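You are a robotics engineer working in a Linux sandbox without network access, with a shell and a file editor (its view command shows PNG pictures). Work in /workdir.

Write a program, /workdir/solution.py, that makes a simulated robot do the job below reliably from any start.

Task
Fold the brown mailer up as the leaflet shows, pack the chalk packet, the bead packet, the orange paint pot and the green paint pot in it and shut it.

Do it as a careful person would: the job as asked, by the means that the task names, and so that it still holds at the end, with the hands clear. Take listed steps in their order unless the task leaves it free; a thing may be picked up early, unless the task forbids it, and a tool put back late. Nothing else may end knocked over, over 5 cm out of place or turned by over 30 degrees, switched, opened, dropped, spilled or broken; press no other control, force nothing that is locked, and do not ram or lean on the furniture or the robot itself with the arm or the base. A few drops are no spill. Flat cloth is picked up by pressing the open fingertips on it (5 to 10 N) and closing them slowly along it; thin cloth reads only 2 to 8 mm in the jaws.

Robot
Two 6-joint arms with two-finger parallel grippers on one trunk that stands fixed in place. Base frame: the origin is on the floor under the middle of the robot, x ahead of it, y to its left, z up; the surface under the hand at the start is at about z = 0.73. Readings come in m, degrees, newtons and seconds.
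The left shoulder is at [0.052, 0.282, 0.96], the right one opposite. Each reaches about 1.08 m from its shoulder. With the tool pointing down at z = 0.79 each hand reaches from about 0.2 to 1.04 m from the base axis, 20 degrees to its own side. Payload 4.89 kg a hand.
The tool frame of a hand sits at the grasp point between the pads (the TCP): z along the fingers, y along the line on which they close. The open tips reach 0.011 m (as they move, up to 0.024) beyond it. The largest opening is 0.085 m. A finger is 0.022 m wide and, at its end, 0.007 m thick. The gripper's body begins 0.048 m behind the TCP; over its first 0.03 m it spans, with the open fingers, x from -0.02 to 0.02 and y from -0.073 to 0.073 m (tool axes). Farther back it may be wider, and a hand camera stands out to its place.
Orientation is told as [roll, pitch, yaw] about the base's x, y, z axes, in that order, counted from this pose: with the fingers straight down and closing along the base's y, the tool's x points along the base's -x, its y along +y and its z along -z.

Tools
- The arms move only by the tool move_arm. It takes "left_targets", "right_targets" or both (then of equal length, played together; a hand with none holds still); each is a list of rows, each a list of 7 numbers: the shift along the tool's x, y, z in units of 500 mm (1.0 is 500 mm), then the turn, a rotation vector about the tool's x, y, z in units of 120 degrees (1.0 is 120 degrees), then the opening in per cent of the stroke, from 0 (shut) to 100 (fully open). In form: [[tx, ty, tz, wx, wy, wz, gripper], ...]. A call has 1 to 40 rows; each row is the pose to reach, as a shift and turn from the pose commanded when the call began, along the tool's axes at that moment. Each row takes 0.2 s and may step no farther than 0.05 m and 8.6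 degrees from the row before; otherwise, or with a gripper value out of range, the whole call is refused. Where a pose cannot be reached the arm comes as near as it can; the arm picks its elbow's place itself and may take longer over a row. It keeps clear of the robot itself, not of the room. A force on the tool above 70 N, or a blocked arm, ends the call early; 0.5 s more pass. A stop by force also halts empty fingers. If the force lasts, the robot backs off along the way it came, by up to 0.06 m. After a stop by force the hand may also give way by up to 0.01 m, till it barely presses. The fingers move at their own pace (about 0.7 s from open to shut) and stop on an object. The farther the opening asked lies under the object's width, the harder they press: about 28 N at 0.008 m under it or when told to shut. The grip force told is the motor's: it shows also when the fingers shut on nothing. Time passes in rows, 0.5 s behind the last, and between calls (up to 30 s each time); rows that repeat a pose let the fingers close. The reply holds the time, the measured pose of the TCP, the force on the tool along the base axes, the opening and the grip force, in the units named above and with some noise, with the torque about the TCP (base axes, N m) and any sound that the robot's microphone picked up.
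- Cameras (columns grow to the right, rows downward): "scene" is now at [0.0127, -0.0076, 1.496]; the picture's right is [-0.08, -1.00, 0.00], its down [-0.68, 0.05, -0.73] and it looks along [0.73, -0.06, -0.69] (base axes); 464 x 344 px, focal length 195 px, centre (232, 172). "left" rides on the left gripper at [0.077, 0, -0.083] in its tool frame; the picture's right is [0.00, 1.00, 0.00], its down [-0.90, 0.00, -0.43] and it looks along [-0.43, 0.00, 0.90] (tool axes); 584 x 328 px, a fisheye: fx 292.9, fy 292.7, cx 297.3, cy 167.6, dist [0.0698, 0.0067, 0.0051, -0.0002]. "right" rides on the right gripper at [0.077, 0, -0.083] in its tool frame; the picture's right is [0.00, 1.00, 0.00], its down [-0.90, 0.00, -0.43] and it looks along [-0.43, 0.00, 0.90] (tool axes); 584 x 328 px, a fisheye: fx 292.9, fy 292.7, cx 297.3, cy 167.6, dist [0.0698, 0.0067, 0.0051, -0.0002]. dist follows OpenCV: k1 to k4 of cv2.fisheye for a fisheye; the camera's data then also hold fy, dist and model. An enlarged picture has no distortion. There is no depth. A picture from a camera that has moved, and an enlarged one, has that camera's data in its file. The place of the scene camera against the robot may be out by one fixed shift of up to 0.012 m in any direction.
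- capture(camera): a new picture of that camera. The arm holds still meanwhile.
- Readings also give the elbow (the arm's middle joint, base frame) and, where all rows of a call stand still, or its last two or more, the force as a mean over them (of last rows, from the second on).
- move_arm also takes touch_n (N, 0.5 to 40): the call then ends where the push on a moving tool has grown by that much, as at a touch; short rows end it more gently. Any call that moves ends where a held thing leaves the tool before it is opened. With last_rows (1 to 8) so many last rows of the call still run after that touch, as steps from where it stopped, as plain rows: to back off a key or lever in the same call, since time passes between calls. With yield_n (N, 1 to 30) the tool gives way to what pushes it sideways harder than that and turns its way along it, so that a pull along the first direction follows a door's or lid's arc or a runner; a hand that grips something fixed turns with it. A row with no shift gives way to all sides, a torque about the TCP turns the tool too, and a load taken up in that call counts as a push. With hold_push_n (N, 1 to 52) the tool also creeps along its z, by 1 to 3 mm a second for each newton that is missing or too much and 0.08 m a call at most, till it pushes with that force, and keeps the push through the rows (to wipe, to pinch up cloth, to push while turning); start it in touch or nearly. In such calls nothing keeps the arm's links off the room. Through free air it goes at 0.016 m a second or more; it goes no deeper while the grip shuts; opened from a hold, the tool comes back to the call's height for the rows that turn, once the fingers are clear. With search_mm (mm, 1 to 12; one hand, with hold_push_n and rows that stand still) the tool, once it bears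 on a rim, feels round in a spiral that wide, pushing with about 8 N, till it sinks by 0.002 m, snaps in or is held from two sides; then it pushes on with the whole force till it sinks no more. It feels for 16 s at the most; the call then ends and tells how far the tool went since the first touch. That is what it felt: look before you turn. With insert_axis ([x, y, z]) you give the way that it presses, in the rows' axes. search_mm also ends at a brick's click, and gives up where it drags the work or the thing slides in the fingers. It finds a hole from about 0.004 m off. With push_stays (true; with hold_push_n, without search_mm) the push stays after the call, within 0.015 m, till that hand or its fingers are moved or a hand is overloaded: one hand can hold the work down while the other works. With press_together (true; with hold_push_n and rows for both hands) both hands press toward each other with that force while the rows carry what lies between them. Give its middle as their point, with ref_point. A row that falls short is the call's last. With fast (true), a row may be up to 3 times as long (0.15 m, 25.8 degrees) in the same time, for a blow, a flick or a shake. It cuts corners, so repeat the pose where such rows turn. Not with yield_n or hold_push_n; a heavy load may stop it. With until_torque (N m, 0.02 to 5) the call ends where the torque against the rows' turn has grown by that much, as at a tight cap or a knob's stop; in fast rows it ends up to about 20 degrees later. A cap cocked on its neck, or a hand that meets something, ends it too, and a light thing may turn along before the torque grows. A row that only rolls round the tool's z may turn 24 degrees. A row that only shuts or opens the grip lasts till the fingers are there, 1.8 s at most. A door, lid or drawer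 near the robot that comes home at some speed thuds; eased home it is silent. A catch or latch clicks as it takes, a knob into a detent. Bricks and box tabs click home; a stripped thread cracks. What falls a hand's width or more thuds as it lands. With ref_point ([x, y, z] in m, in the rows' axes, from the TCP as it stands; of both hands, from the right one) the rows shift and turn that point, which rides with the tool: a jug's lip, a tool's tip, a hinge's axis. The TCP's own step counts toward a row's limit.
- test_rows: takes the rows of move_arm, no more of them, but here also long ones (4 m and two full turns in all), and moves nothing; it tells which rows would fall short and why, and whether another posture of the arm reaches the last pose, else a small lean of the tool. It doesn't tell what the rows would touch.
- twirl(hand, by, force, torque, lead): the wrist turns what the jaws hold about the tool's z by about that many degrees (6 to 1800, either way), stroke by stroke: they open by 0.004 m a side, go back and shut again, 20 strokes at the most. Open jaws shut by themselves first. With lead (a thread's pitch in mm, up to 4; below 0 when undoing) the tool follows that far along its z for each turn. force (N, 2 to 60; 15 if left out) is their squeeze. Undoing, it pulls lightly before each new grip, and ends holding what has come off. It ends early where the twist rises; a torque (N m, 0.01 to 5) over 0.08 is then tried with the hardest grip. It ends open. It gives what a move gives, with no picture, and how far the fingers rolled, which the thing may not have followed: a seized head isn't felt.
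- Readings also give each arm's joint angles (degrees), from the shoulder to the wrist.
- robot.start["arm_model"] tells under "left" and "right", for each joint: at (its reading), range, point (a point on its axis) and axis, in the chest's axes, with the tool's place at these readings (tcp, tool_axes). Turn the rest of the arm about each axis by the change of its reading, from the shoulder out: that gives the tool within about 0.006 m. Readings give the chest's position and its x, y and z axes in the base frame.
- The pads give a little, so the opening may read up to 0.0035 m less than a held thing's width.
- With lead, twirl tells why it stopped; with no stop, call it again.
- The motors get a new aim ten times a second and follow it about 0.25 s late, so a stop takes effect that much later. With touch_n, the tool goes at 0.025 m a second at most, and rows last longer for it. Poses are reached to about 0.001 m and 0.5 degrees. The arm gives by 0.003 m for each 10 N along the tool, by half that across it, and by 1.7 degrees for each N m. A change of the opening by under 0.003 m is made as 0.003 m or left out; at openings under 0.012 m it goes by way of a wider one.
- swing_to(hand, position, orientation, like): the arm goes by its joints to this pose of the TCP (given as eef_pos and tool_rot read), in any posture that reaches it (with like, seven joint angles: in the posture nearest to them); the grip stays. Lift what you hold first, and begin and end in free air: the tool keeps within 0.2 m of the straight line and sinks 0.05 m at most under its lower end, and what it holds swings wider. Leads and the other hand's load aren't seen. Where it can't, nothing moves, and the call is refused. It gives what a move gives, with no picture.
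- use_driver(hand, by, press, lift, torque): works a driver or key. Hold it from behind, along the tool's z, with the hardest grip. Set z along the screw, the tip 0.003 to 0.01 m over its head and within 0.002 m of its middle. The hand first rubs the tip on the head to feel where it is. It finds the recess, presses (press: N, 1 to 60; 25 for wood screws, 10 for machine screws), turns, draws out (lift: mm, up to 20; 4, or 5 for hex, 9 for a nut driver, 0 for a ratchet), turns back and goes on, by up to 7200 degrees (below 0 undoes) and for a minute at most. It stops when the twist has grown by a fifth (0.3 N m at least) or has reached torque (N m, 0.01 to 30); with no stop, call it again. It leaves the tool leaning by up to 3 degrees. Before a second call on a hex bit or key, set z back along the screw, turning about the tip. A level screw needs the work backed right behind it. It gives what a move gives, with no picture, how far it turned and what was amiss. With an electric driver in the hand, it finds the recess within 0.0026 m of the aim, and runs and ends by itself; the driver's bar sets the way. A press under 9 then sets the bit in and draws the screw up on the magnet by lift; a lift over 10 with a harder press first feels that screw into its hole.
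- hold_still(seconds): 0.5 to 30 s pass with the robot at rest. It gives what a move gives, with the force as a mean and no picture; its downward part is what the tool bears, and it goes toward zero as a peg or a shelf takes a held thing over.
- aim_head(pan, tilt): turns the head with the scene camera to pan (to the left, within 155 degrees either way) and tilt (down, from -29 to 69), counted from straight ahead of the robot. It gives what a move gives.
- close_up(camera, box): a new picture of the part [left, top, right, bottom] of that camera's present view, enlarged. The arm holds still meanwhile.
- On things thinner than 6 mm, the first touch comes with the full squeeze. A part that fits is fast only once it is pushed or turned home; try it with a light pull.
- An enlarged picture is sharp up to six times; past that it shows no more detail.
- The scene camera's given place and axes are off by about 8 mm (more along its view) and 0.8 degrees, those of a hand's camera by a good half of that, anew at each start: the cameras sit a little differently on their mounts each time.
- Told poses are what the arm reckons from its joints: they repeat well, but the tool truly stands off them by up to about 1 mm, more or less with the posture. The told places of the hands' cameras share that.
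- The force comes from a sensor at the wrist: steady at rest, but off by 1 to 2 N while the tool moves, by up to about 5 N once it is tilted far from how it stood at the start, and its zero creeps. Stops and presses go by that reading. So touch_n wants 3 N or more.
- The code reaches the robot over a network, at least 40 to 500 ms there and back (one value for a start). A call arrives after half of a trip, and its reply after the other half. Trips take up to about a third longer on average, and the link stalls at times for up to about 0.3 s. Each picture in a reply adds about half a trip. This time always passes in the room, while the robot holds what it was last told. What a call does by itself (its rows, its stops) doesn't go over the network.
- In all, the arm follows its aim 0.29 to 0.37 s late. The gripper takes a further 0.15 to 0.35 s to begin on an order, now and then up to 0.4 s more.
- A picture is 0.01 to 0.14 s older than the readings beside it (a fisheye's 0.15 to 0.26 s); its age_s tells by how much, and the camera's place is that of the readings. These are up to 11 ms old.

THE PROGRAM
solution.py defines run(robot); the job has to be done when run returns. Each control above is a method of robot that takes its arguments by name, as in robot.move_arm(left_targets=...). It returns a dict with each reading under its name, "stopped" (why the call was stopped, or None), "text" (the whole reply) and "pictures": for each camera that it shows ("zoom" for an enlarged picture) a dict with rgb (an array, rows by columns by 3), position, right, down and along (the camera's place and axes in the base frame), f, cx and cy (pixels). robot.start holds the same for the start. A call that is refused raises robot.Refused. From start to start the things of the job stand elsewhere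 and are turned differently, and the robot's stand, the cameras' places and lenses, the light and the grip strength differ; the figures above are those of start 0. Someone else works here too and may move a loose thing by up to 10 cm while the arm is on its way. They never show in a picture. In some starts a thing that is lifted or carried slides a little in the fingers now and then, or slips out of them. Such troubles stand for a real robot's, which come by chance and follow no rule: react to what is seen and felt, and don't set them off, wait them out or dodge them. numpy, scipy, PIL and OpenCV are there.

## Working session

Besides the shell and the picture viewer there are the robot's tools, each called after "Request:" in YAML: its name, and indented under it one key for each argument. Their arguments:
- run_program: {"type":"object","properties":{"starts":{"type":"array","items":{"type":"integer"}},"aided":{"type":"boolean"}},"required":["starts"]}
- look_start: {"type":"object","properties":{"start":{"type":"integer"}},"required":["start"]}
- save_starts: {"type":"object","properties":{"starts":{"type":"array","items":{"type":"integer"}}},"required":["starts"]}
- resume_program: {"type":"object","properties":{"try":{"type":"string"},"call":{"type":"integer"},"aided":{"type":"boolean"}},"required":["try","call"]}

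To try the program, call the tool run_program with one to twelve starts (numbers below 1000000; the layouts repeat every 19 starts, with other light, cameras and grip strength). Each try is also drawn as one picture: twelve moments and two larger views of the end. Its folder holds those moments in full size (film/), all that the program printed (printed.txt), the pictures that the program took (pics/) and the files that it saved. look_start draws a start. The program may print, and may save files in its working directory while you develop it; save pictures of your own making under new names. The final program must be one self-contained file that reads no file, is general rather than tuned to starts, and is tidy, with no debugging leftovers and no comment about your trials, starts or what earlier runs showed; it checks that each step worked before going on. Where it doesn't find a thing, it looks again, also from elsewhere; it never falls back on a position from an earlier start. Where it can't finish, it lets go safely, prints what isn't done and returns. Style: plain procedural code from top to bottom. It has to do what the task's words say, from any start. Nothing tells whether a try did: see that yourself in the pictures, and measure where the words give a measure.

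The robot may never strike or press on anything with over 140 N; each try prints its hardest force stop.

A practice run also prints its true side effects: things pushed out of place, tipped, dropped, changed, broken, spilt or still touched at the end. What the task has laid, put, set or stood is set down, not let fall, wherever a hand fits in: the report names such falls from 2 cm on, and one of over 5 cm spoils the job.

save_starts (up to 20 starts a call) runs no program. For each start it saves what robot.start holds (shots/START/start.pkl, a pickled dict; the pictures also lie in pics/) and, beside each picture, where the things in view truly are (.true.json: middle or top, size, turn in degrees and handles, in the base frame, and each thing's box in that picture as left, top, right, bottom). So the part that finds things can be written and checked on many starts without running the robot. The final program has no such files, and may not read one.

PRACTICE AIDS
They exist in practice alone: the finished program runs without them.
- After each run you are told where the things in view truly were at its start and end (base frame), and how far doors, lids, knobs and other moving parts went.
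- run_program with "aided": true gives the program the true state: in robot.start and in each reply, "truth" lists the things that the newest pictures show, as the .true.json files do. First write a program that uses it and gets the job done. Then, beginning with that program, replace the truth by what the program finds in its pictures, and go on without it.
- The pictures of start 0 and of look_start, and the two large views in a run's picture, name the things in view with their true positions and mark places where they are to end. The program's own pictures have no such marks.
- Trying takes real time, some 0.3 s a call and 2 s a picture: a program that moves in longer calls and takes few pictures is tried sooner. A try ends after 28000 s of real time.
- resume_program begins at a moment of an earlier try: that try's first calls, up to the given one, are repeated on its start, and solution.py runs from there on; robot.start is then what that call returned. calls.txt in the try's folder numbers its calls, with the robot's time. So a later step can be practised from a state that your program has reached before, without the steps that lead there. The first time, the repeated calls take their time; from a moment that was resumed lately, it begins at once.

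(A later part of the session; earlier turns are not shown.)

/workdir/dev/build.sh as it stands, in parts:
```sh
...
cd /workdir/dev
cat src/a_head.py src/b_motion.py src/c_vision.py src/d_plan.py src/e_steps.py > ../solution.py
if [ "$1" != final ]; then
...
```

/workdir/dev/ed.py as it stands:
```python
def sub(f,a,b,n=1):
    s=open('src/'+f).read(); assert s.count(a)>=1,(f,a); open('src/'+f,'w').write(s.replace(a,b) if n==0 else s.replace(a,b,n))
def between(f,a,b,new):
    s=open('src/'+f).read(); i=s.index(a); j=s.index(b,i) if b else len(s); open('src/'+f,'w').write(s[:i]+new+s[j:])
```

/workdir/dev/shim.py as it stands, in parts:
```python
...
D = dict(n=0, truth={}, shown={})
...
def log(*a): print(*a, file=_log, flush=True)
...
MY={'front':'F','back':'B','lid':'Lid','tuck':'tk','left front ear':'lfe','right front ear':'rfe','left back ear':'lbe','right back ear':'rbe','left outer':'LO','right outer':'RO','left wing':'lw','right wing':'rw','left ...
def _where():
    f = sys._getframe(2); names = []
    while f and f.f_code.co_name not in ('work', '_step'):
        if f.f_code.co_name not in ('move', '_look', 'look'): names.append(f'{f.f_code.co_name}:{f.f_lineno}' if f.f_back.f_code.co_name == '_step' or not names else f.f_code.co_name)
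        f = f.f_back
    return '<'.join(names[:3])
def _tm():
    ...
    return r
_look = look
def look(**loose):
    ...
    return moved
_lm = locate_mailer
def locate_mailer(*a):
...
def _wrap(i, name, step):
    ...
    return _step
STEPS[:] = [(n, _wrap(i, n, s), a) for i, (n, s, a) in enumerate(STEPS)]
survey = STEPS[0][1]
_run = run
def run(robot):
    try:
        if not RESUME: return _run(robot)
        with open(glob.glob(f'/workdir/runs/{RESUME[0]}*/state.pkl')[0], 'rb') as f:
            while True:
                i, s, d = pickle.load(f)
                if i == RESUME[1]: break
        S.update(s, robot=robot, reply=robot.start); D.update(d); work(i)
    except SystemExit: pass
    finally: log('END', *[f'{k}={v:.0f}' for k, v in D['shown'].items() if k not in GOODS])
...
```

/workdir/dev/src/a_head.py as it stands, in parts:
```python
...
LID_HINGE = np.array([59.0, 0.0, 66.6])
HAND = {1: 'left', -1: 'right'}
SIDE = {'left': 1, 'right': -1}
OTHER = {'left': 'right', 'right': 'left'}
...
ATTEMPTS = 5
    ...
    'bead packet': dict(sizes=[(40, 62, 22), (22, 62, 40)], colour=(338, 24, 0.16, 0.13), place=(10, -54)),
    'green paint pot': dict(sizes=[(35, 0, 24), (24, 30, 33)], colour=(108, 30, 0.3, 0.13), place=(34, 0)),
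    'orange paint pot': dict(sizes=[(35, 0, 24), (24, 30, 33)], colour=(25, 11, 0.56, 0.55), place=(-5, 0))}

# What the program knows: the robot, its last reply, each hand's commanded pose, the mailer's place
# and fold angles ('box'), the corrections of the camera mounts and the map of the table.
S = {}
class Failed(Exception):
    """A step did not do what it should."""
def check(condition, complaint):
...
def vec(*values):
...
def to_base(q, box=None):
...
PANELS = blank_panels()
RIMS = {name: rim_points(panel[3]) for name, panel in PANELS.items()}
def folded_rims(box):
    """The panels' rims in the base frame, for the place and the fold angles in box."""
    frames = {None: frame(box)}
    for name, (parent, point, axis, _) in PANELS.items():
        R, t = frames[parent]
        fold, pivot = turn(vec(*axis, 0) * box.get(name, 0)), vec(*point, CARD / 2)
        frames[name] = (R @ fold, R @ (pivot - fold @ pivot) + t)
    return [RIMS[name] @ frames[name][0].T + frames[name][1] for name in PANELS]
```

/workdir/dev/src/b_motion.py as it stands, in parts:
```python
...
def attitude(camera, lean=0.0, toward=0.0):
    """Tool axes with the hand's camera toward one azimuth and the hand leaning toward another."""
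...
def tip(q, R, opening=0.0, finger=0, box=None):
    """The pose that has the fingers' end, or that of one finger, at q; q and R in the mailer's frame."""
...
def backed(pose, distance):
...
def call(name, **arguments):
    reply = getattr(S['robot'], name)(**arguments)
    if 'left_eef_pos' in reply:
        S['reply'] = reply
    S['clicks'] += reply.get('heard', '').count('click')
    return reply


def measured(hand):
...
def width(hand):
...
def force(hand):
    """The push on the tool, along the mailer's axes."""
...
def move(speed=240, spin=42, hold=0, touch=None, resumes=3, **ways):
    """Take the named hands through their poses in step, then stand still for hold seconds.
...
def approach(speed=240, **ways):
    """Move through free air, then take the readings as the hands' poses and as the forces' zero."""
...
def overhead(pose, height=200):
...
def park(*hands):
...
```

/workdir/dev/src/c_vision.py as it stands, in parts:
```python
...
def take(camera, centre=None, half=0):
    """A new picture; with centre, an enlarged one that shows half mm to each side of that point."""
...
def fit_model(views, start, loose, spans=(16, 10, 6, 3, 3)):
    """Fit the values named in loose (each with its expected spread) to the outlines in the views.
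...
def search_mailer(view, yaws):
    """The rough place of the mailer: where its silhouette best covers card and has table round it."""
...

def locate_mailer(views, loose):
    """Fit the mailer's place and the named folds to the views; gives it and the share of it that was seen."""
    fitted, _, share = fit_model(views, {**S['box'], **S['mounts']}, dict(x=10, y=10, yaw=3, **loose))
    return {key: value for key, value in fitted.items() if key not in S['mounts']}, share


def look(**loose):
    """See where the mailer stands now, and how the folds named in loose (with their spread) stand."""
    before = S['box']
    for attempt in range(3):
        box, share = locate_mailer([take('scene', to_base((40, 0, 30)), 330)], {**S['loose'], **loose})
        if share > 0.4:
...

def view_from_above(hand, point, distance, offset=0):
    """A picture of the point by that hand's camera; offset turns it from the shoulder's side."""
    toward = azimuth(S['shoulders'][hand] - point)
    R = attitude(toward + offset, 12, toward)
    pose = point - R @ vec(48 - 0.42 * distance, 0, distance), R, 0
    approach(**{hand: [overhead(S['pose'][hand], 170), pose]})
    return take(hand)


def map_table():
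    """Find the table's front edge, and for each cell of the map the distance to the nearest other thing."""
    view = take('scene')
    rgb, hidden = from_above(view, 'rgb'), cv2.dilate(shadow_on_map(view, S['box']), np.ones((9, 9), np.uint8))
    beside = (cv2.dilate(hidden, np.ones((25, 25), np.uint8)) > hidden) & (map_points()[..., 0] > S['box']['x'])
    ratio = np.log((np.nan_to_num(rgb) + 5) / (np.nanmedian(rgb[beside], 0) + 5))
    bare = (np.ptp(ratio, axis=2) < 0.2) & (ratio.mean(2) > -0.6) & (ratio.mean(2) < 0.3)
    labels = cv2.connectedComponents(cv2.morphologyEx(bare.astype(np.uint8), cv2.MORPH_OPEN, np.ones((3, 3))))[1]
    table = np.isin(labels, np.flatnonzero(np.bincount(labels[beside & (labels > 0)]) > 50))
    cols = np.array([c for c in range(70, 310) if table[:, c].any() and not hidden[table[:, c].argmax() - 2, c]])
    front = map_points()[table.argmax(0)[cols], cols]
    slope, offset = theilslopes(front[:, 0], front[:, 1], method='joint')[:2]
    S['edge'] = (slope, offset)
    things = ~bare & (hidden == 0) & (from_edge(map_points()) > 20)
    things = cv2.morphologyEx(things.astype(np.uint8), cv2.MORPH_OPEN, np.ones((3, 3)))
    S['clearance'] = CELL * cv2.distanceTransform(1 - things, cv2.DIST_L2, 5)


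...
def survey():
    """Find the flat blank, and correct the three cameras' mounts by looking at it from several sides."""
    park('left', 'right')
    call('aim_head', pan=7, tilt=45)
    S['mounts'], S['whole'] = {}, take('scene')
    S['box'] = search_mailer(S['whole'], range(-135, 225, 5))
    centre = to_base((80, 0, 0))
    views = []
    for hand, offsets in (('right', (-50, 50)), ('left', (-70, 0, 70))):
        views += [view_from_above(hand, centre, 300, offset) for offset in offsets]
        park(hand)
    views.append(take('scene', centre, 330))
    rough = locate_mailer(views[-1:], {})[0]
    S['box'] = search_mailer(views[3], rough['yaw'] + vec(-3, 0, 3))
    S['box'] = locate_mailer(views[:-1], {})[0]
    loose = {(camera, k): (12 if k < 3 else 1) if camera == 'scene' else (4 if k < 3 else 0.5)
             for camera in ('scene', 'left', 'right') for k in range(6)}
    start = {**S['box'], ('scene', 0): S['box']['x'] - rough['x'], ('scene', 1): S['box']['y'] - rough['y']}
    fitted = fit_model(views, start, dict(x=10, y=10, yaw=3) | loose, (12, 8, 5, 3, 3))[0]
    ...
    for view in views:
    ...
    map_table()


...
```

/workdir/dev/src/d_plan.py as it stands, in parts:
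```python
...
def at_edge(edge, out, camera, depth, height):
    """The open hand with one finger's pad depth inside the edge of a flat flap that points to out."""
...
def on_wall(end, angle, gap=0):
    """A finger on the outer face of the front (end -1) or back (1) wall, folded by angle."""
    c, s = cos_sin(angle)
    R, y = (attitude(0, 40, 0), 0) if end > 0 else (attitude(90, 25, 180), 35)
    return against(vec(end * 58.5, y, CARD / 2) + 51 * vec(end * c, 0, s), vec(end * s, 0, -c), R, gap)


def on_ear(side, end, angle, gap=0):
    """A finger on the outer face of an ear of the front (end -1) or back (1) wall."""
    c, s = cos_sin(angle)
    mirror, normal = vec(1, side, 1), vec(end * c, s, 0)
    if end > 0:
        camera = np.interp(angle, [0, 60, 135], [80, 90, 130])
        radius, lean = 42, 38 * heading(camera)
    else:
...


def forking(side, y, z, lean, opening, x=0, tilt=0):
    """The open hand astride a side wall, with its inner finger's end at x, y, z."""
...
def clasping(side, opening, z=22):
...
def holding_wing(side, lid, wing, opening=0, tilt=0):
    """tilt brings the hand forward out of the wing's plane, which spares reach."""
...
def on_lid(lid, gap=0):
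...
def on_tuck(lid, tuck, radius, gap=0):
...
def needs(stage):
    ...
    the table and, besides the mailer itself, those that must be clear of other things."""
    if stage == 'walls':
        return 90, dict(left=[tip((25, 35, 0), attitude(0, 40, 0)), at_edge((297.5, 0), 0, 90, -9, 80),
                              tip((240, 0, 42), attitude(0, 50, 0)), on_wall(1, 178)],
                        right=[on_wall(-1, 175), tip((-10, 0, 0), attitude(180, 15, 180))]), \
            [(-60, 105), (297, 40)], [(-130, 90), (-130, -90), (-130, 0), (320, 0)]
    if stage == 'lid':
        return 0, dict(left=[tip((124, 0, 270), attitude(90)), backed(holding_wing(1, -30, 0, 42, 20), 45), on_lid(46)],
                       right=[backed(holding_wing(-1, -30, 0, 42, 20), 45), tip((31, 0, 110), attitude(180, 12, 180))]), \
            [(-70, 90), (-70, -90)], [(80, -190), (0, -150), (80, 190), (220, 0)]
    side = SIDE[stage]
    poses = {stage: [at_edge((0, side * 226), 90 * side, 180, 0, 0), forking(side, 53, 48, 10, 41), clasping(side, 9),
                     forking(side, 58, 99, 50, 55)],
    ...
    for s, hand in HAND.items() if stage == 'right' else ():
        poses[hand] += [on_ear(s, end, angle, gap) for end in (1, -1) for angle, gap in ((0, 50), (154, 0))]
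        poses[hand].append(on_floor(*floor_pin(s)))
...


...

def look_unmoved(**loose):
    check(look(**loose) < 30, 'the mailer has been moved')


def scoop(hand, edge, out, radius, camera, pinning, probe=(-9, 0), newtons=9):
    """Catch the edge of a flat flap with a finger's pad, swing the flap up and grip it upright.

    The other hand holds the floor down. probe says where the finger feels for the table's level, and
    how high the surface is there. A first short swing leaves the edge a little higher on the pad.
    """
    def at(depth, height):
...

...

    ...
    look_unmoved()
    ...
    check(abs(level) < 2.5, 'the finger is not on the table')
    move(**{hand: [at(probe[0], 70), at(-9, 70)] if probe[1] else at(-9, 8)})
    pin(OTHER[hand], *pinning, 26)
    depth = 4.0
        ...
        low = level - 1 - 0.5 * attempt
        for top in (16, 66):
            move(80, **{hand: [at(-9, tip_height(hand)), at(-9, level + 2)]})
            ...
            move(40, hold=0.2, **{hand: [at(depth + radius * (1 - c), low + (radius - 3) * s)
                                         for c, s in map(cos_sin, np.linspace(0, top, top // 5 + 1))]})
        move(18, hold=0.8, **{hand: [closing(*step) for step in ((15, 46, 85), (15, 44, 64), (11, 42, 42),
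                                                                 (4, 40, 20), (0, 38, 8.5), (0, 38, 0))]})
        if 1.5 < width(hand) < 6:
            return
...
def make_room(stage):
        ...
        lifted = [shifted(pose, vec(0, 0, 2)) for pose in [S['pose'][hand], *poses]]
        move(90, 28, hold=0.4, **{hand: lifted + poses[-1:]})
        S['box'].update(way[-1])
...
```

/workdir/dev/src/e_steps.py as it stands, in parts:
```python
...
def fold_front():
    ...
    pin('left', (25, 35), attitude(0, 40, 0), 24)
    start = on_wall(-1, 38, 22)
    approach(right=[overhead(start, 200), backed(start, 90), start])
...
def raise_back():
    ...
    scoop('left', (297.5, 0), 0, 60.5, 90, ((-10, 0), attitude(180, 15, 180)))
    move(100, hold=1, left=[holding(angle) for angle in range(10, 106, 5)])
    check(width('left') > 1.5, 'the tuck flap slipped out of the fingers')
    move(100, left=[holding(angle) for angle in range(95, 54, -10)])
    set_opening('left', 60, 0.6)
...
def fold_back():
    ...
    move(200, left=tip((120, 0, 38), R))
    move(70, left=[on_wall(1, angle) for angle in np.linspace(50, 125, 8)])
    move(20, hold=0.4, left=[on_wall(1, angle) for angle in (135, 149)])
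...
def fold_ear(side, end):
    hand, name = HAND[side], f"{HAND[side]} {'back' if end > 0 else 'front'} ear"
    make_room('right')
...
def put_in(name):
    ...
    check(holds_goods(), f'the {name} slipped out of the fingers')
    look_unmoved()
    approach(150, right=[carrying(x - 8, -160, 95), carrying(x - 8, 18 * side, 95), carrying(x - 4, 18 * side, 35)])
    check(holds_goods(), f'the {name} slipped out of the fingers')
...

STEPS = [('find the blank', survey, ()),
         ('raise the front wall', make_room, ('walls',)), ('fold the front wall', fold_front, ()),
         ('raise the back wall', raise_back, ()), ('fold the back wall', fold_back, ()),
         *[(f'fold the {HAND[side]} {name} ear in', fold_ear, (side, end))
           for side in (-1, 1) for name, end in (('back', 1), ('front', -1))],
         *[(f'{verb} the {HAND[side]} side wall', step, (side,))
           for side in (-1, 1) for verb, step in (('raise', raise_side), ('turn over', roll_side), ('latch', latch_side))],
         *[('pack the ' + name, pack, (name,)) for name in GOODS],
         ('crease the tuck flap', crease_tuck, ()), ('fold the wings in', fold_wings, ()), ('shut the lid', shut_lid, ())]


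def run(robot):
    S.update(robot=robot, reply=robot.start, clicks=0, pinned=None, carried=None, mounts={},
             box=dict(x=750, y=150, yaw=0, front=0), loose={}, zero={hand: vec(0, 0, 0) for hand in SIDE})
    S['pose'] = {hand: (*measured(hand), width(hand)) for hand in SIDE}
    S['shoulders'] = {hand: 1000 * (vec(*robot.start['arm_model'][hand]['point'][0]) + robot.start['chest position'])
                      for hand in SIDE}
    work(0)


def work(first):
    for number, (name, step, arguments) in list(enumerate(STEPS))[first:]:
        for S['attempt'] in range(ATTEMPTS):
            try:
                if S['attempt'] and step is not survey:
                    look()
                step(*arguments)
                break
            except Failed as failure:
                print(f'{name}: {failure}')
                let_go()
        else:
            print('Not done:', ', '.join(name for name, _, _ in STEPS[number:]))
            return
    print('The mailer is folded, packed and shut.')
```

```bash
cd /workdir; ls pics | head -30
```

```text
m.png
```

View /workdir/runs/002_start0/pics/001_zoom.png

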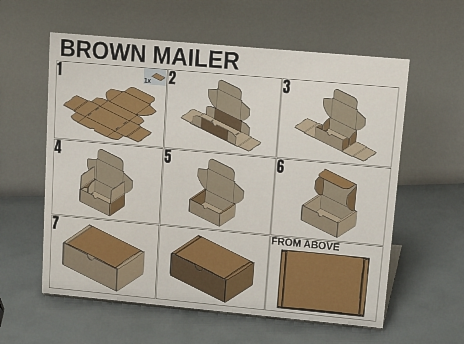

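```bash
cd /workdir/runs; grep -h 'left the tool' 053_*/log.txt 050_*/log.txt | awk '{print $3}' | sed 's/<.*//' | sort | uniq -c; grep -h '!!' 053_*/log.txt | grep -v 'left the tool\|click' | sed -E 's/^[0-9]+ [0-9]+s ([^ ]*) .*!!(.*)/\1 \2/' | cut -c1-230 | sort | uniq -c | sort -rn | head -20; grep -n "look(" ../dev/src/*.py; awk 'length>120' ../dev/src/*.py
```

```text
      1 approach:322
      5 roll_side:1017
     23 roll_side:1056
      1 roll_side:1057
      1 scoop:860
      3 scoop:899
      2 scoop:899<grip_front<make_room:949 stopped in row 10 (right hand): the force on the tool passed its limit at 70 N (the readings are from after the stop); the commanded pose is now the measured one 
      1 scoop:884<grip_front<make_room:949 {'right hand out of reach, approached as far as the arm can': 'row 2 (row 2: joint 3 at its end (1 is at the shoulder); short by 0.012 m and 0.0 degrees)'}
      1 roll_side:1056 stopped in row 29 (right hand): the force on the tool passed its limit at 70 N (the readings are from after the stop); the commanded pose is now the measured one 
      1 raise_back:983 {'the right wrist leant on something, up to 5 N': ''}
      1 approach:322<view_from_above<survey:607 {'right hand out of reach, approached as far as the arm can': 'row 5 (row 5: joint 3 at its end (1 is at the shoulder); short by 0.004 m and 3.0 degrees)'}
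      1 approach:322<view_from_above<survey:607 {'right hand out of reach, approached as far as the arm can': 'row 16 (row 16: joint 3 at its end (1 is at the shoulder); short by 0.021 m and 0.0 degrees)'}
      1 approach:322<scoop<grip_front {'right hand out of reach, approached as far as the arm can': 'row 3 (row 3: joint 3 at its end (1 is at the shoulder); short by 0.021 m and 1.0 degrees)'}
      1 approach:322<scoop<grip_front {'right hand out of reach, approached as far as the arm can': 'row 15 (row 15: joint 3 at its end (1 is at the shoulder); short by 0.032 m and 3.0 degrees)'}
../dev/src/c_vision.py:181:def look(**loose):
../dev/src/d_plan.py:184:    check(look(**loose) < 30, 'the mailer has been moved')
../dev/src/d_plan.py:276:        look()
../dev/src/e_steps.py:57:    look()
../dev/src/e_steps.py:132:    look()
../dev/src/e_steps.py:235:    look()
../dev/src/e_steps.py:259:    look()
../dev/src/e_steps.py:271:    look()
../dev/src/e_steps.py:371:                    look()
                       right=[backed(holding_wing(-1, -30, 0, 42, 20), 45), tip((31, 0, 110), attitude(180, 12, 180))]), \
    approach(**{hand: [overhead(S['pose'][hand], 170), forking(side, 235, 150, 25, 51), forking(side, 215, 75, 50, 55)]})
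        approach(**{hand: [overhead(S['pose'][hand], 250), overhead(clasping(side, 44, 100), 250), clasping(side, 44, 100)]})
    approach(150, right=[tip((-130, -70, 175), attitude(225, 55, 180)), on_tuck(50, 50, 45, 45), on_tuck(50, 50, 45, 10)])
           for side in (-1, 1) for verb, step in (('raise', raise_side), ('turn over', roll_side), ('latch', latch_side))],
         ('crease the tuck flap', crease_tuck, ()), ('fold the wings in', fold_wings, ()), ('shut the lid', shut_lid, ())]
```

```bash
cd /workdir/runs; grep -l 'leant on' 053_*/log.txt; grep -B6 -A4 'leant on' 053_*/log.txt | cut -d- -f2- | cut -c1-220; grep -l 'out of reach' 053_*/log.txt; grep -h -B3 -A5 'scoop:884.*out of reach' 053_*/log.txt | cut -c1-200; cat */printed.txt 2>/dev/null | grep -i "leant" | head
```

```text
053_start21/log.txt
66 141s scoop:896<raise_back:982 | L(255,0,2.9) w85.6 F(9,0,-0) | R F(-3,-7,26)   
67 143s scoop:897<raise_back:982 | L(254,1,19.2) w85.6 F(12,-0,-0) | R F(-4,-6,26) tk=3 Lid=4 @-0.0,3.0,-0.2  
68 144s scoop:890<raise_back:982 | L(264,1,5.6) w85.2 F(0,0,-0) | R F(-4,-6,26) tk=1 Lid=0   
69 146s scoop:891<raise_back:982 | L(255,1,2.8) w85.6 F(10,0,-1) | R F(-4,-6,26)   
70 150s scoop:897<raise_back:982 | L(217,0,56.3) w85.2 F(5,-0,1) | R F(-8,-3,27) tk=69 @-2.0,3.0,-1.2  
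71 154s scoop:899<raise_back:982 | L(237,1,38.8) w3.2 F(4,2,3) | R F(-8,-3,27) tk=91   
5,-5,26) tk=-23 B=89 Lid=24 @-1.0,3.0,-1.2  !!{'the right wrist leant on something, up to 5 N': ''}
73 163s raise_back:985 | L(159,1,183.8) w3.2 F(3,-0,5) | R F(-6,-4,27) tk=28 B=41 Lid=22   
74 166s set_opening:329<raise_back:986 | L(160,0,189.7) w60.8 F(0,0,-0) | R F(-6,-4,27) tk=7 B=47 Lid=11   
75 167s raise_back:987 | L(179,1,246.8) w60.4 F(-0,0,-1) | R F(-6,-4,27) B=39 tk=5   
== STEP 4 fold the back wall n=75 t=167 @-1.0,3.0,-1.2
053_start27/log.txt
053_start29/log.txt
   LOOK 20 moved 0.1 share 0.91 box 779,179,27.6 err @-0.6,0.9,0.4 F=0/0
21 40s approach:322<scoop<grip_front | R(-13,32,112.1) w85.3 F(-0,-0,-0) @-0.6,0.9,0.4  !!{'right hand out of reach, approached as far as the arm can': 'row 3 (row 3: joint 3 at its end (1 is at the s
22 45s scoop:881<grip_front<make_room:949 | R(-8,34,5.1) w85.3 F(-0,0,1)   
23 47s scoop:884<grip_front<make_room:949 | R(-9,34,60.8) w85.3 F(0,0,-0)   !!{'right hand out of reach, approached as far as the arm can': 'row 2 (row 2: joint 3 at its end (1 is at the shoulder); sh
24 51s approach:322<pin<scoop | L(29,65,17.1) w0.0 F(0,0,-0)   
25 53s pin:355<scoop<grip_front | L(30,65,9.0) w0.0 F(0,-1,2)   
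26 55s press:345<pin<scoop | L(30,65,8.6) w0.0 F(4,-6,20)   
27 56s press:345<pin<scoop | L(30,65,8.6) w0.0 F(3,-6,27)   
28 59s scoop:890<grip_front<make_room:949 | L F(2,-6,28) | R(-91,35,4.8) w85.3 F(0,1,-0)   
   !! {'the right forearm leant on something, up to 16 N': ''}
76 F=82.2 B=81.8 lfe=89.9 LO=90.3 LT=55.2 LI=120.2 [ 0.3  1.  -1. ] [-0.7 -2.5 -2.3] 87.5 ['the right forearm leant on something, up to 16 N'] 115
   !! {'the right forearm leant on something, up to 25 N': ''}
72 F=82.2 B=81.8 lfe=89.9 LO=90.3 LT=55.2 LI=120.2 [ 0.3  1.1 -1. ] [-1.2 -2.7 -2.4] 86.0 ['the right forearm leant on something, up to 25 N'] 116
   !! {'the right forearm leant on something, up to 34 N': '', 'hardest press of base, trunk or arm so far': '34 N'}
68 F=82.2 B=81.9 lfe=89.9 LO=90.3 LT=55.2 LI=120.2 [-0.1  1.4 -1. ] [-0.8 -2.6 -2.5] 84.3 ['the right forearm leant on something, up to 34 N', 'hardest press of base, trunk or arm so far: 34 N'] 117
   !! {'the right forearm leant on something, up to 64 N': '', 'hardest press of base, trunk or arm so far': '35 N'}
64 F=82.2 B=81.9 lfe=89.9 LO=90.3 LT=55.2 LI=120.1 [ 0.3  0.9 -0.9] [-1.1 -2.5 -2.4] 84.6 ['the right forearm leant on something, up to 64 N', 'hardest press of base, trunk or arm so far: 35 N', 'stops so far: 1', 'stopped in row 3 (right hand): the arm was blocked (forearm on something outside); the commanded pose is now the measured one'] 118
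   !! {'the right forearm leant on something, up to 94 N': '', 'hardest press of base, trunk or arm so far': '67 N'}
60 F=82.2 B=81.9 lfe=89.9 LO=90.3 LT=55.3 LI=120.1 [-0.7  1.1 -0.4] [-1.1 -2.5 -2.7] 89.6 ['the right forearm leant on something, up to 94 N', 'hardest press of base, trunk or arm so far: 67 N', 'stops so far: 2', 'stopped in row 6 (right hand): the arm was blocked (forearm on something outside); the commanded pose is now the measured one'] 119
```

```bash
cd /workdir/dev; python - <<'EOF'
from ed import *
# ---- order of the pots as listed
sub('a_head.py', """    'green paint pot': dict(sizes=[(35, 0, 24), (24, 30, 33)], colour=(108, 30, 0.3, 0.13), place=(34, 0)),
    'orange paint pot': dict(sizes=[(35, 0, 24), (24, 30, 33)], colour=(25, 11, 0.56, 0.55), place=(-5, 0))}""",
"""    'orange paint pot': dict(sizes=[(35, 0, 24), (24, 30, 33)], colour=(25, 11, 0.56, 0.55), place=(34, 0)),
    'green paint pot': dict(sizes=[(35, 0, 24), (24, 30, 33)], colour=(108, 30, 0.3, 0.13), place=(-5, 0))}""")
sub('a_head.py', """HAND = {1: 'left', -1: 'right'}
SIDE = {'left': 1, 'right': -1}""", """LEFT, RIGHT = 1, -1
BACK, FRONT = 1, -1
HAND = {LEFT: 'left', RIGHT: 'right'}
SIDE = {'left': LEFT, 'right': RIGHT}""")
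sub('a_head.py', """# What the program knows: the robot, its last reply, each hand's commanded pose, the mailer's place
# and fold angles ('box'), the corrections of the camera mounts and the map of the table.""",
"""# What the program knows: the robot and its last reply, each hand's commanded pose, the mailer's place and
# fold angles ('box'), how far each fold may have sprung ('loose'), the corrections of the camera mounts, the
# map of the table, which hand holds the mailer down and what the right hand carries.""")
sub('a_head.py', """    return [RIMS[name] @ frames[name][0].T + frames[name][1] for name in PANELS]

""", """    return [RIMS[name] @ frames[name][0].T + frames[name][1] for name in PANELS]
""")
# ---- refused calls
sub('b_motion.py', """    reply = getattr(S['robot'], name)(**arguments)
""", """    try:
        reply = getattr(S['robot'], name)(**arguments)
    except S['robot'].Refused as refusal:
        raise Failed(f'{name} was refused: {refusal}')
""")
# ---- looking
between('c_vision.py', "def locate_mailer(views, loose):", "def view_from_above(", '''def locate_mailer(views, loose):
    """Fit the mailer's place and the named folds to the views; gives it and the share of it that was seen."""
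    fitted, _, share = fit_model(views, {**S['box'], **S['mounts']}, dict(x=10, y=10, yaw=3, **loose))
    return {key: value for key, value in fitted.items() if key not in S['mounts']}, share


def view_from_head():
    return take('scene', to_base((40, 0, 30)), 330)


''')
sub('c_vision.py', '''def map_table():''', '''def look():
    """With the hands free, see where the mailer stands. Seek it ever more widely if it is not where it was."""
    before = S['box']
    box, share = locate_mailer([view_from_head()], S['loose'])
    for camera, spread in (('scene', 45), ('scene', 180), ('left', 180)):
        if share < 0.4:
            park('left', 'right')
            view = take('scene') if camera == 'scene' else view_from_above('left', to_base((40, 0, 0), before), 330)
            S['box'] = search_mailer(view, before['yaw'] + np.arange(-spread, spread + 1, 5))
            park('left')
            box, share = locate_mailer([view_from_head() if camera == 'scene' else view], S['loose'])
    S['box'] = before if share < 0.4 else box
    check(share >= 0.4, 'the mailer is not to be seen')


def glance():
    """With the hands at work, make sure that the mailer is still about where it was."""
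    before, (box, share) = S['box'], locate_mailer([view_from_head()], S['loose'])
    moved = np.hypot(box['x'] - before['x'], box['y'] - before['y']) + 2 * abs(box['yaw'] - before['yaw'])
    check(share >= 0.4 and moved < 30, 'the mailer is no longer where it was')
    S['box'] = box


def map_table():''')
sub('c_vision.py', """    call('aim_head', pan=7, tilt=45)""", """    call('aim_head', pan=7 + 6 * S['attempt'] * (-1) ** S['attempt'], tilt=45)""")
between('d_plan.py', "def look_unmoved(", "def scoop(", "")
sub('d_plan.py', """    look_unmoved()
""", """    glance()
""")
sub('e_steps.py', """    look_unmoved()
""", """    glance()
""")
sub('d_plan.py', """    move(**{hand: [at(probe[0], 70), at(-9, 70)] if probe[1] else at(-9, 8)})
""", """    move(**{hand: [at(probe[0], 70), at(-9, 70)]})
    glance()
""")
sub('d_plan.py', """    how high the surface is there. A first short swing leaves the edge a little higher on the pad.
""", """    how high the surface is there. Each swing leaves the edge a little higher on the pad; the fingers
    close once it no longer bears on the finger's end.
""")
sub('d_plan.py', "for top in (16, 66):", "for top in (16, 66, 66):")
sub('d_plan.py', """np.linspace(0, top, top // 5 + 1))]})
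""", """np.linspace(0, top, top // 5 + 1))]})
            if top > 16 and force(hand)[2] < 3:
                break
""")
sub('d_plan.py', "move(90, 28, hold=0.4, **{hand: lifted + poses[-1:]})", "move(90, 28, hold=0.4, resumes=0, **{hand: lifted + poses[-1:]})")
sub('e_steps.py', "range(10, 106, 5)", "range(10, 101, 5)")
sub('e_steps.py', "range(95, 54, -10)", "range(95, 54, -10)")
between('e_steps.py', "STEPS = [", None, '''STEPS = [
    ('find the blank', survey),
    ('raise the front wall', make_room, 'walls'),
    ('fold the front wall', fold_front),
    ('raise the back wall', raise_back),
    ('fold the back wall', fold_back),
    ('fold the right back ear in', fold_ear, RIGHT, BACK),
    ('fold the right front ear in', fold_ear, RIGHT, FRONT),
    ('fold the left back ear in', fold_ear, LEFT, BACK),
    ('fold the left front ear in', fold_ear, LEFT, FRONT),
    ('raise the right side wall', raise_side, RIGHT),
    ('turn the right side wall over', roll_side, RIGHT),
    ('latch the right side wall', latch_side, RIGHT),
    ('raise the left side wall', raise_side, LEFT),
    ('turn the left side wall over', roll_side, LEFT),
    ('latch the left side wall', latch_side, LEFT),
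    ('pack the chalk packet', pack, 'chalk packet'),
    ('pack the bead packet', pack, 'bead packet'),
    ('pack the orange paint pot', pack, 'orange paint pot'),
    ('pack the green paint pot', pack, 'green paint pot'),
    ('crease the tuck flap', crease_tuck),
    ('fold the wings in', fold_wings),
    ('shut the lid', shut_lid)]


def begin(robot):
    S.update(robot=robot, reply=robot.start, clicks=0, pinned=None, carried=None, mounts={}, loose={},
             box=dict(x=750, y=150, yaw=0, front=0), zero={hand: vec(0, 0, 0) for hand in SIDE})
    S['pose'] = {hand: (*measured(hand), width(hand)) for hand in SIDE}
    S['shoulders'] = {hand: 1000 * (vec(*robot.start['arm_model'][hand]['point'][0]) + robot.start['chest position'])
                      for hand in SIDE}


def succeeds(name, step, *arguments):
    try:
        step(*arguments)
    except Failed as failure:
        print(f'{name}: {failure}')
        return False
    return True


def run(robot):
    begin(robot)
    for number, (name, step, *arguments) in enumerate(STEPS):
        for attempt in range(ATTEMPTS):
            S['attempt'] = attempt
            ready = attempt == 0 or step is survey or succeeds('look again', look)
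            if ready and succeeds(name, step, *arguments):
                break
            succeeds('let go', let_go)
        else:
            print('Not done:', ', '.join(name for name, *_ in STEPS[number:]))
            return
    print('The mailer is folded, packed and shut.')
''')
# ---- long lines
between('d_plan.py', "    if stage == 'walls':\n        return 90", "    side = SIDE[stage]", '''    if stage == 'walls':
        poses = dict(left=[tip((25, 35, 0), attitude(0, 40, 0)), at_edge((297.5, 0), 0, 90, -9, 80),
                           tip((240, 0, 42), attitude(0, 50, 0)), on_wall(BACK, 178)],
                     right=[on_wall(FRONT, 175), tip((-10, 0, 0), attitude(180, 15, 180))])
        return 90, poses, [(-60, 105), (297, 40)], [(-130, 90), (-130, -90), (-130, 0), (320, 0)]
    if stage == 'lid':
        poses = {hand: [backed(holding_wing(side, -30, 0, 42, 20), 45)] for side, hand in HAND.items()}
        poses['left'] += [tip((124, 0, 270), attitude(90)), on_lid(46)]
        poses['right'] += [tip((31, 0, 110), attitude(180, 12, 180))]
        return 0, poses, [(-70, 90), (-70, -90)], [(80, -190), (0, -150), (80, 190), (220, 0)]
''')
sub('d_plan.py', "for end in (1, -1) for angle, gap", "for end in (BACK, FRONT) for angle, gap")
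sub('d_plan.py', "the front (end -1) or back (1) wall, folded by angle.", "the front or back wall, folded by angle.")
sub('d_plan.py', "of the front (end -1) or back (1) wall.", "of the front or back wall, folded by angle.")
sub('d_plan.py', "if end > 0 else (attitude(90, 25, 180), 35)", "if end == BACK else (attitude(90, 25, 180), 35)")
sub('d_plan.py', "    if end > 0:\n", "    if end == BACK:\n")
sub('e_steps.py', "on_wall(-1,", "on_wall(FRONT,", 0)
sub('e_steps.py', "on_wall(1,", "on_wall(BACK,", 0)
sub('e_steps.py', "'back' if end > 0 else", "'back' if end == BACK else")
sub('e_steps.py', """    approach(**{hand: [overhead(S['pose'][hand], 170), forking(side, 235, 150, 25, 51), forking(side, 215, 75, 50, 55)]})
""", """    approach(**{hand: [overhead(S['pose'][hand], 170), forking(side, 235, 150, 25, 51),
                       forking(side, 215, 75, 50, 55)]})
""")
sub('e_steps.py', """        approach(**{hand: [overhead(S['pose'][hand], 250), overhead(clasping(side, 44, 100), 250), clasping(side, 44, 100)]})
""", """        above = clasping(side, 44, 100)
        approach(**{hand: [overhead(S['pose'][hand], 250), overhead(above, 250), above]})
""")
sub('e_steps.py', """    approach(150, right=[tip((-130, -70, 175), attitude(225, 55, 180)), on_tuck(50, 50, 45, 45), on_tuck(50, 50, 45, 10)])
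""", """    approach(150, right=[tip((-130, -70, 175), attitude(225, 55, 180)), on_tuck(50, 50, 45, 45),
                         on_tuck(50, 50, 45, 10)])
""")
sub('e_steps.py', """    move(90, right=[on_wall(FRONT, angle) for angle in np.linspace(174, 70, 10)] + [backed(on_wall(FRONT, 70, 10), 100)])
""", """    back_off = [on_wall(FRONT, angle) for angle in np.linspace(174, 70, 10)]
    move(90, right=back_off + [backed(on_wall(FRONT, 70, 10), 100)])
""")
# shim
s=open('shim.py').read()
i=s.index("_look = look"); j=s.index("_lm = locate_mailer")
s=s[:i]+'''def _seeing(f):
    def _look():
        a = S['box']; f(); b = S['box']; moved = np.hypot(b['x'] - a['x'], b['y'] - a['y']) + 2 * abs(b['yaw'] - a['yaw'])
        log(f"   LOOK {D['n']} moved {moved:.1f} share {D.get('share', 0):.2f} box {b['x']:.0f},{b['y']:.0f},{b['yaw']:.1f} err {_tm()}", *[f"{MY.get(k, k)}={b[k]:.0f}/{D['shown'].get(MY.get(k), 0):.0f}" for k in S['loose']])
    return _look
look, glance = _seeing(look), _seeing(glance)
'''+s[j:]
s=s.replace("STEPS[:] = [(n, _wrap(i, n, s), a) for i, (n, s, a) in enumerate(STEPS)]","STEPS[:] = [(n, _wrap(i, n, s), *a) for i, (n, s, *a) in enumerate(STEPS)]")
s=s.replace("S.update(s, robot=robot, reply=robot.start); D.update(d); work(i)","S.update(s, robot=robot, reply=robot.start); D.update(d); del STEPS[:i]; globals()['begin'] = lambda r: 0; _run(robot)")
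s=s.replace("not in ('work', '_step')","not in ('succeeds', '_step')")
open('shim.py','w').write(s)
EOF
awk 'length>120' src/*.py; ./build.sh None False; python -m pyflakes ../solution.py 2>&1 | head
```

```text
python3.13: No module named pyflakes
```

Request:
run_program:
  starts: [38,41,43,45,46,47,49,52,54,55,56,60]
  aided: true

```text
start 38: the program ran to its end; ended at 998 s after 353 calls; force stops 0; side effects: none; picture: runs/054_start38/film.png
truly, at the start (base frame, m): brown mailer middle [0.772, 0.201, 0.731], turned -97.0 degrees; chalk packet middle [0.897, -0.291, 0.744], turned 149.0 degrees; brown mailer inside top [0.776, 0.2, 0.733], turned -97.0 degrees; bead packet middle [0.836, -0.254, 0.745], turned 149.0 degrees; orange paint pot middle [0.952, -0.199, 0.746], turned 149.0 degrees; green paint pot middle [0.891, -0.162, 0.746], turned 149.0 degrees; brown mailer left front ear middle [0.695, 0.324, 0.731], turned to -0.0 degrees (shut 90.0, open 0.0); brown mailer front wall middle [0.681, 0.211, 0.731], turned to 0.0 degrees (shut 90.0, open 0.0); brown mailer left outer wall middle [0.786, 0.323, 0.731], turned to -0.0 degrees (shut 90.0, open 0.0); brown mailer right front ear middle [0.669, 0.098, 0.731], turned to -0.0 degrees (shut 90.0, open 0.0); brown mailer left wall top middle [0.79, 0.359, 0.731], turned to 0.0 degrees (shut 90.0, open 0.0); brown mailer left inner wall middle [0.794, 0.394, 0.731], turned to 0.0 degrees (shut 90.0, open 0.0); brown mailer right outer wall middle [0.757, 0.078, 0.731], turned to -0.0 degrees (shut 90.0, open 0.0); goods tray middle [0.885, -0.242, 0.736], turned 149.0 degrees; brown mailer left back ear middle [0.874, 0.303, 0.731], turned to 0.0 degrees (shut 90.0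, open 0.0); brown mailer back wall middle [0.863, 0.19, 0.731], turned to -0.0 degrees (shut 90.0, open 0.0)
truly, at the end (base frame, m): brown mailer middle [0.736, 0.152, 0.731], turned -89.0 degrees; chalk packet middle [0.738, 0.21, 0.743], turned 90.0 degrees; brown mailer inside top [0.74, 0.152, 0.733], turned -89.0 degrees; bead packet middle [0.74, 0.094, 0.744], turned 90.0 degrees; orange paint pot middle [0.766, 0.152, 0.745], turned 140.0 degrees; green paint pot middle [0.717, 0.152, 0.745], turned 132.0 degrees
truly, parts that move: brown mailer left front ear turns from 90 (shut) to 0 (open) degrees: -0 at the start, -77.5 to 148.8 on the way, 89.5 at the end; brown mailer front wall turns from 90 (shut) to 0 (open) degrees: 0 at the start, 0 to 161 on the way, 89.3 at the end; brown mailer left outer wall turns from 90 (shut) to 0 (open) degrees: -0 at the start, -0.1 to 90.5 on the way, 89.7 at the end; brown mailer right front ear turns from 90 (shut) to 0 (open) degrees: -0 at the start, -77.5 to 149.8 on the way, 89.5 at the end; brown mailer left wall top turns from 90 (shut) to 0 (open) degrees: 0 at the start, -3.2 to 80.8 on the way, 79.3 at the end; brown mailer left inner wall turns from 90 (shut) to 0 (open) degrees: 0 at the start, -0.1 to 126.6 on the way, 100 at the end; brown mailer right outer wall turns from 90 (shut) to 0 (open) degrees: -0 at the start, -0.1 to 90.4 on the way, 89.7 at the end; brown mailer left back ear turns from 90 (shut) to 0 (open) degrees: 0 at the start, -71.2 to 149.8 on the way, 89.5 at the end
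pack the orange paint pot: the orange paint pot is not in the fingers
The mailer is folded, packed and shut.

start 41: the program ran to its end; ended at 849 s after 327 calls; force stops 0; side effects: none; picture: runs/054_start41/film.png
truly, at the start (base frame, m): brown mailer middle [0.571, 0.035, 0.731], turned -106.0 degrees; chalk packet middle [0.808, -0.257, 0.744], turned -118.0 degrees; brown mailer inside top [0.575, 0.034, 0.733], turned -106.0 degrees; bead packet middle [0.775, -0.321, 0.745], turned -118.0 degrees; orange paint pot middle [0.713, -0.208, 0.746], turned -118.0 degrees; green paint pot middle [0.68, -0.271, 0.746], turned -118.0 degrees; brown mailer left outer wall middle [0.605, 0.154, 0.731], turned to -0.0 degrees (shut 90.0, open 0.0); brown mailer back wall middle [0.659, 0.01, 0.731], turned to -0.0 degrees (shut 90.0, open 0.0); brown mailer left back ear middle [0.689, 0.12, 0.731], turned to 0.0 degrees (shut 90.0, open 0.0); brown mailer left wall top middle [0.614, 0.188, 0.731], turned to 0.0 degrees (shut 90.0, open 0.0); brown mailer front wall middle [0.483, 0.06, 0.731], turned to 0.0 degrees (shut 90.0, open 0.0); brown mailer left front ear middle [0.515, 0.169, 0.731], turned to -0.0 degrees (shut 90.0, open 0.0); brown mailer left inner wall middle [0.624, 0.222, 0.731], turned to 0.0 degrees (shut 90.0, open 0.0); goods tray middle [0.76, -0.273, 0.736], turned -118.0 degrees; brown mailer left lid wing middle [0.774, 0.085, 0.731], turned to 0.0 degrees (shut 90.0, open 0.0); brown mailer lid middle [0.746, -0.014, 0.731], turned to -0.0 degrees (shut 90.0, open 0.0)
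truly, at the end (base frame, m): brown mailer middle [0.59, 0.051, 0.731], turned -89.0 degrees; chalk packet middle [0.598, 0.108, 0.743], turned -90.0 degrees; brown mailer inside top [0.594, 0.051, 0.733], turned -89.0 degrees; bead packet middle [0.6, -0.005, 0.744], turned -87.0 degrees; orange paint pot middle [0.627, 0.052, 0.745], turned -133.0 degrees; green paint pot middle [0.578, 0.051, 0.745], turned -131.0 degrees; brown mailer right wall top middle [0.592, -0.037, 0.797], turned to 78.1 degrees (shut 90.0, open 0.0); brown mailer right outer wall middle [0.592, -0.04, 0.764], turned to 89.7 degrees (shut 90.0, open 0.0); brown mailer right inner wall middle [0.591, -0.033, 0.766], turned to 101.2 degrees (shut 90.0, open 0.0); brown mailer right lid wing middle [0.593, -0.029, 0.77], turned to 89.1 degrees (shut 90.0, open 0.0)
truly, parts that move: brown mailer left outer wall turns from 90 (shut) to 0 (open) degrees: -0 at the start, -0.1 to 90.5 on the way, 89.7 at the end; brown mailer back wall turns from 90 (shut) to 0 (open) degrees: -0 at the start, -0 to 159.8 on the way, 90.8 at the end; brown mailer left back ear turns from 90 (shut) to 0 (open) degrees: 0 at the start, -67.9 to 147.4 on the way, 89.5 at the end; brown mailer left wall top turns from 90 (shut) to 0 (open) degrees: 0 at the start, -3.3 to 80.8 on the way, 79.4 at the end; brown mailer front wall turns from 90 (shut) to 0 (open) degrees: 0 at the start, 0 to 161.3 on the way, 89.3 at the end; brown mailer left front ear turns from 90 (shut) to 0 (open) degrees: -0 at the start, -78.6 to 148.4 on the way, 89.5 at the end; brown mailer left inner wall turns from 90 (shut) to 0 (open) degrees: 0 at the start, -0.1 to 126.7 on the way, 99.9 at the end; brown mailer left lid wing turns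 from 90 (shut) to 0 (open) degrees: 0 at the start, 0 to 92.9 on the way, 89 at the end
The mailer is folded, packed and shut.

start 43: the program ran to its end; ended at 761 s after 290 calls; force stops 0; side effects: none; picture: runs/054_start43/film.png
truly, at the start (base frame, m): brown mailer middle [0.695, 0.1, 0.731], turned -115.0 degrees; chalk packet middle [0.819, -0.216, 0.744], turned -108.0 degrees; brown mailer inside top [0.698, 0.098, 0.733], turned -115.0 degrees; bead packet middle [0.797, -0.284, 0.745], turned -108.0 degrees; orange paint pot middle [0.718, -0.182, 0.746], turned -108.0 degrees; green paint pot middle [0.695, -0.251, 0.746], turned -108.0 degrees; brown mailer front wall middle [0.612, 0.139, 0.731], turned to 0.0 degrees (shut 90.0, open 0.0); brown mailer right front ear middle [0.565, 0.036, 0.731], turned to -0.0 degrees (shut 90.0, open 0.0); brown mailer left front ear middle [0.662, 0.242, 0.731], turned to -0.0 degrees (shut 90.0, open 0.0); brown mailer right outer wall middle [0.642, -0.011, 0.731], turned to -0.0 degrees (shut 90.0, open 0.0); brown mailer right inner wall middle [0.611, -0.076, 0.731], turned to 0.0 degrees (shut 90.0, open 0.0); brown mailer right wall top middle [0.627, -0.044, 0.731], turned to 0.0 degrees (shut 90.0, open 0.0); goods tray middle [0.775, -0.239, 0.736], turned -108.0 degrees; brown mailer left outer wall middle [0.748, 0.212, 0.731], turned to -0.0 degrees (shut 90.0, open 0.0); brown mailer left wall top middle [0.763, 0.244, 0.731], turned to 0.0 degrees (shut 90.0, open 0.0); brown mailer back wall middle [0.778, 0.061, 0.731], turned to -0.0 degrees (shut 90.0, open 0.0)
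truly, at the end (base frame, m): brown mailer middle [0.656, 0.13, 0.731], turned -90.0 degrees; chalk packet middle [0.793, -0.227, 0.744], turned -106.0 degrees; brown mailer inside top [0.66, 0.13, 0.733], turned -90.0 degrees; bead packet middle [0.8, -0.287, 0.745], turned -106.0 degrees; orange paint pot middle [0.719, -0.182, 0.746], turned -108.0 degrees; green paint pot middle [0.696, -0.251, 0.746], turned -108.0 degrees; brown mailer left wall top middle [0.656, 0.218, 0.797], turned to 80.0 degrees (shut 90.0, open 0.0); brown mailer left front ear middle [0.623, 0.218, 0.763], turned to 89.5 degrees (shut 90.0, open 0.0); brown mailer left lid wing middle [0.74, 0.233, 0.85], turned to -0.0 degrees (shut 90.0, open 0.0); brown mailer left outer wall middle [0.656, 0.221, 0.764], turned to 89.6 degrees (shut 90.0, open 0.0); brown mailer left inner wall middle [0.656, 0.214, 0.766], turned to 99.3 degrees (shut 90.0, open 0.0)
truly, parts that move: brown mailer front wall turns from 90 (shut) to 0 (open) degrees: 0 at the start, 0 to 161.1 on the way, 89.3 at the end; brown mailer right front ear turns from 90 (shut) to 0 (open) degrees: -0 at the start, -77.9 to 150.2 on the way, 89.5 at the end; brown mailer left front ear turns from 90 (shut) to 0 (open) degrees: -0 at the start, -77.9 to 149.4 on the way, 89.5 at the end; brown mailer right outer wall turns from 90 (shut) to 0 (open) degrees: -0 at the start, -0.1 to 90.4 on the way, 89.7 at the end; brown mailer right inner wall turns from 90 (shut) to 0 (open) degrees: 0 at the start, -0.1 to 122.6 on the way, 99.6 at the end; brown mailer right wall top turns from 90 (shut) to 0 (open) degrees: 0 at the start, -3.1 to 81.1 on the way, 79.6 at the end; brown mailer left outer wall turns from 90 (shut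) to 0 (open) degrees: -0 at the start, -0.1 to 90.5 on the way, 89.6 at the end; brown mailer left wall top turns from 90 (shut) to 0 (open) degrees: 0 at the start, -3.2 to 81 on the way, 80 at the end
pack the chalk packet: the chalk packet is not in the fingers
pack the chalk packet: the chalk packet is not in the fingers
pack the chalk packet: the chalk packet is not in the fingers
pack the chalk packet: the chalk packet is not in the fingers
pack the chalk packet: the chalk packet is not in the fingers
Not done: pack the chalk packet, pack the bead packet, pack the orange paint pot, pack the green paint pot, crease the tuck flap, fold the wings in, shut the lid

start 45: the program ran to its end; ended at 974 s after 385 calls; force stops 0; side effects: none; picture: runs/054_start45/film.png
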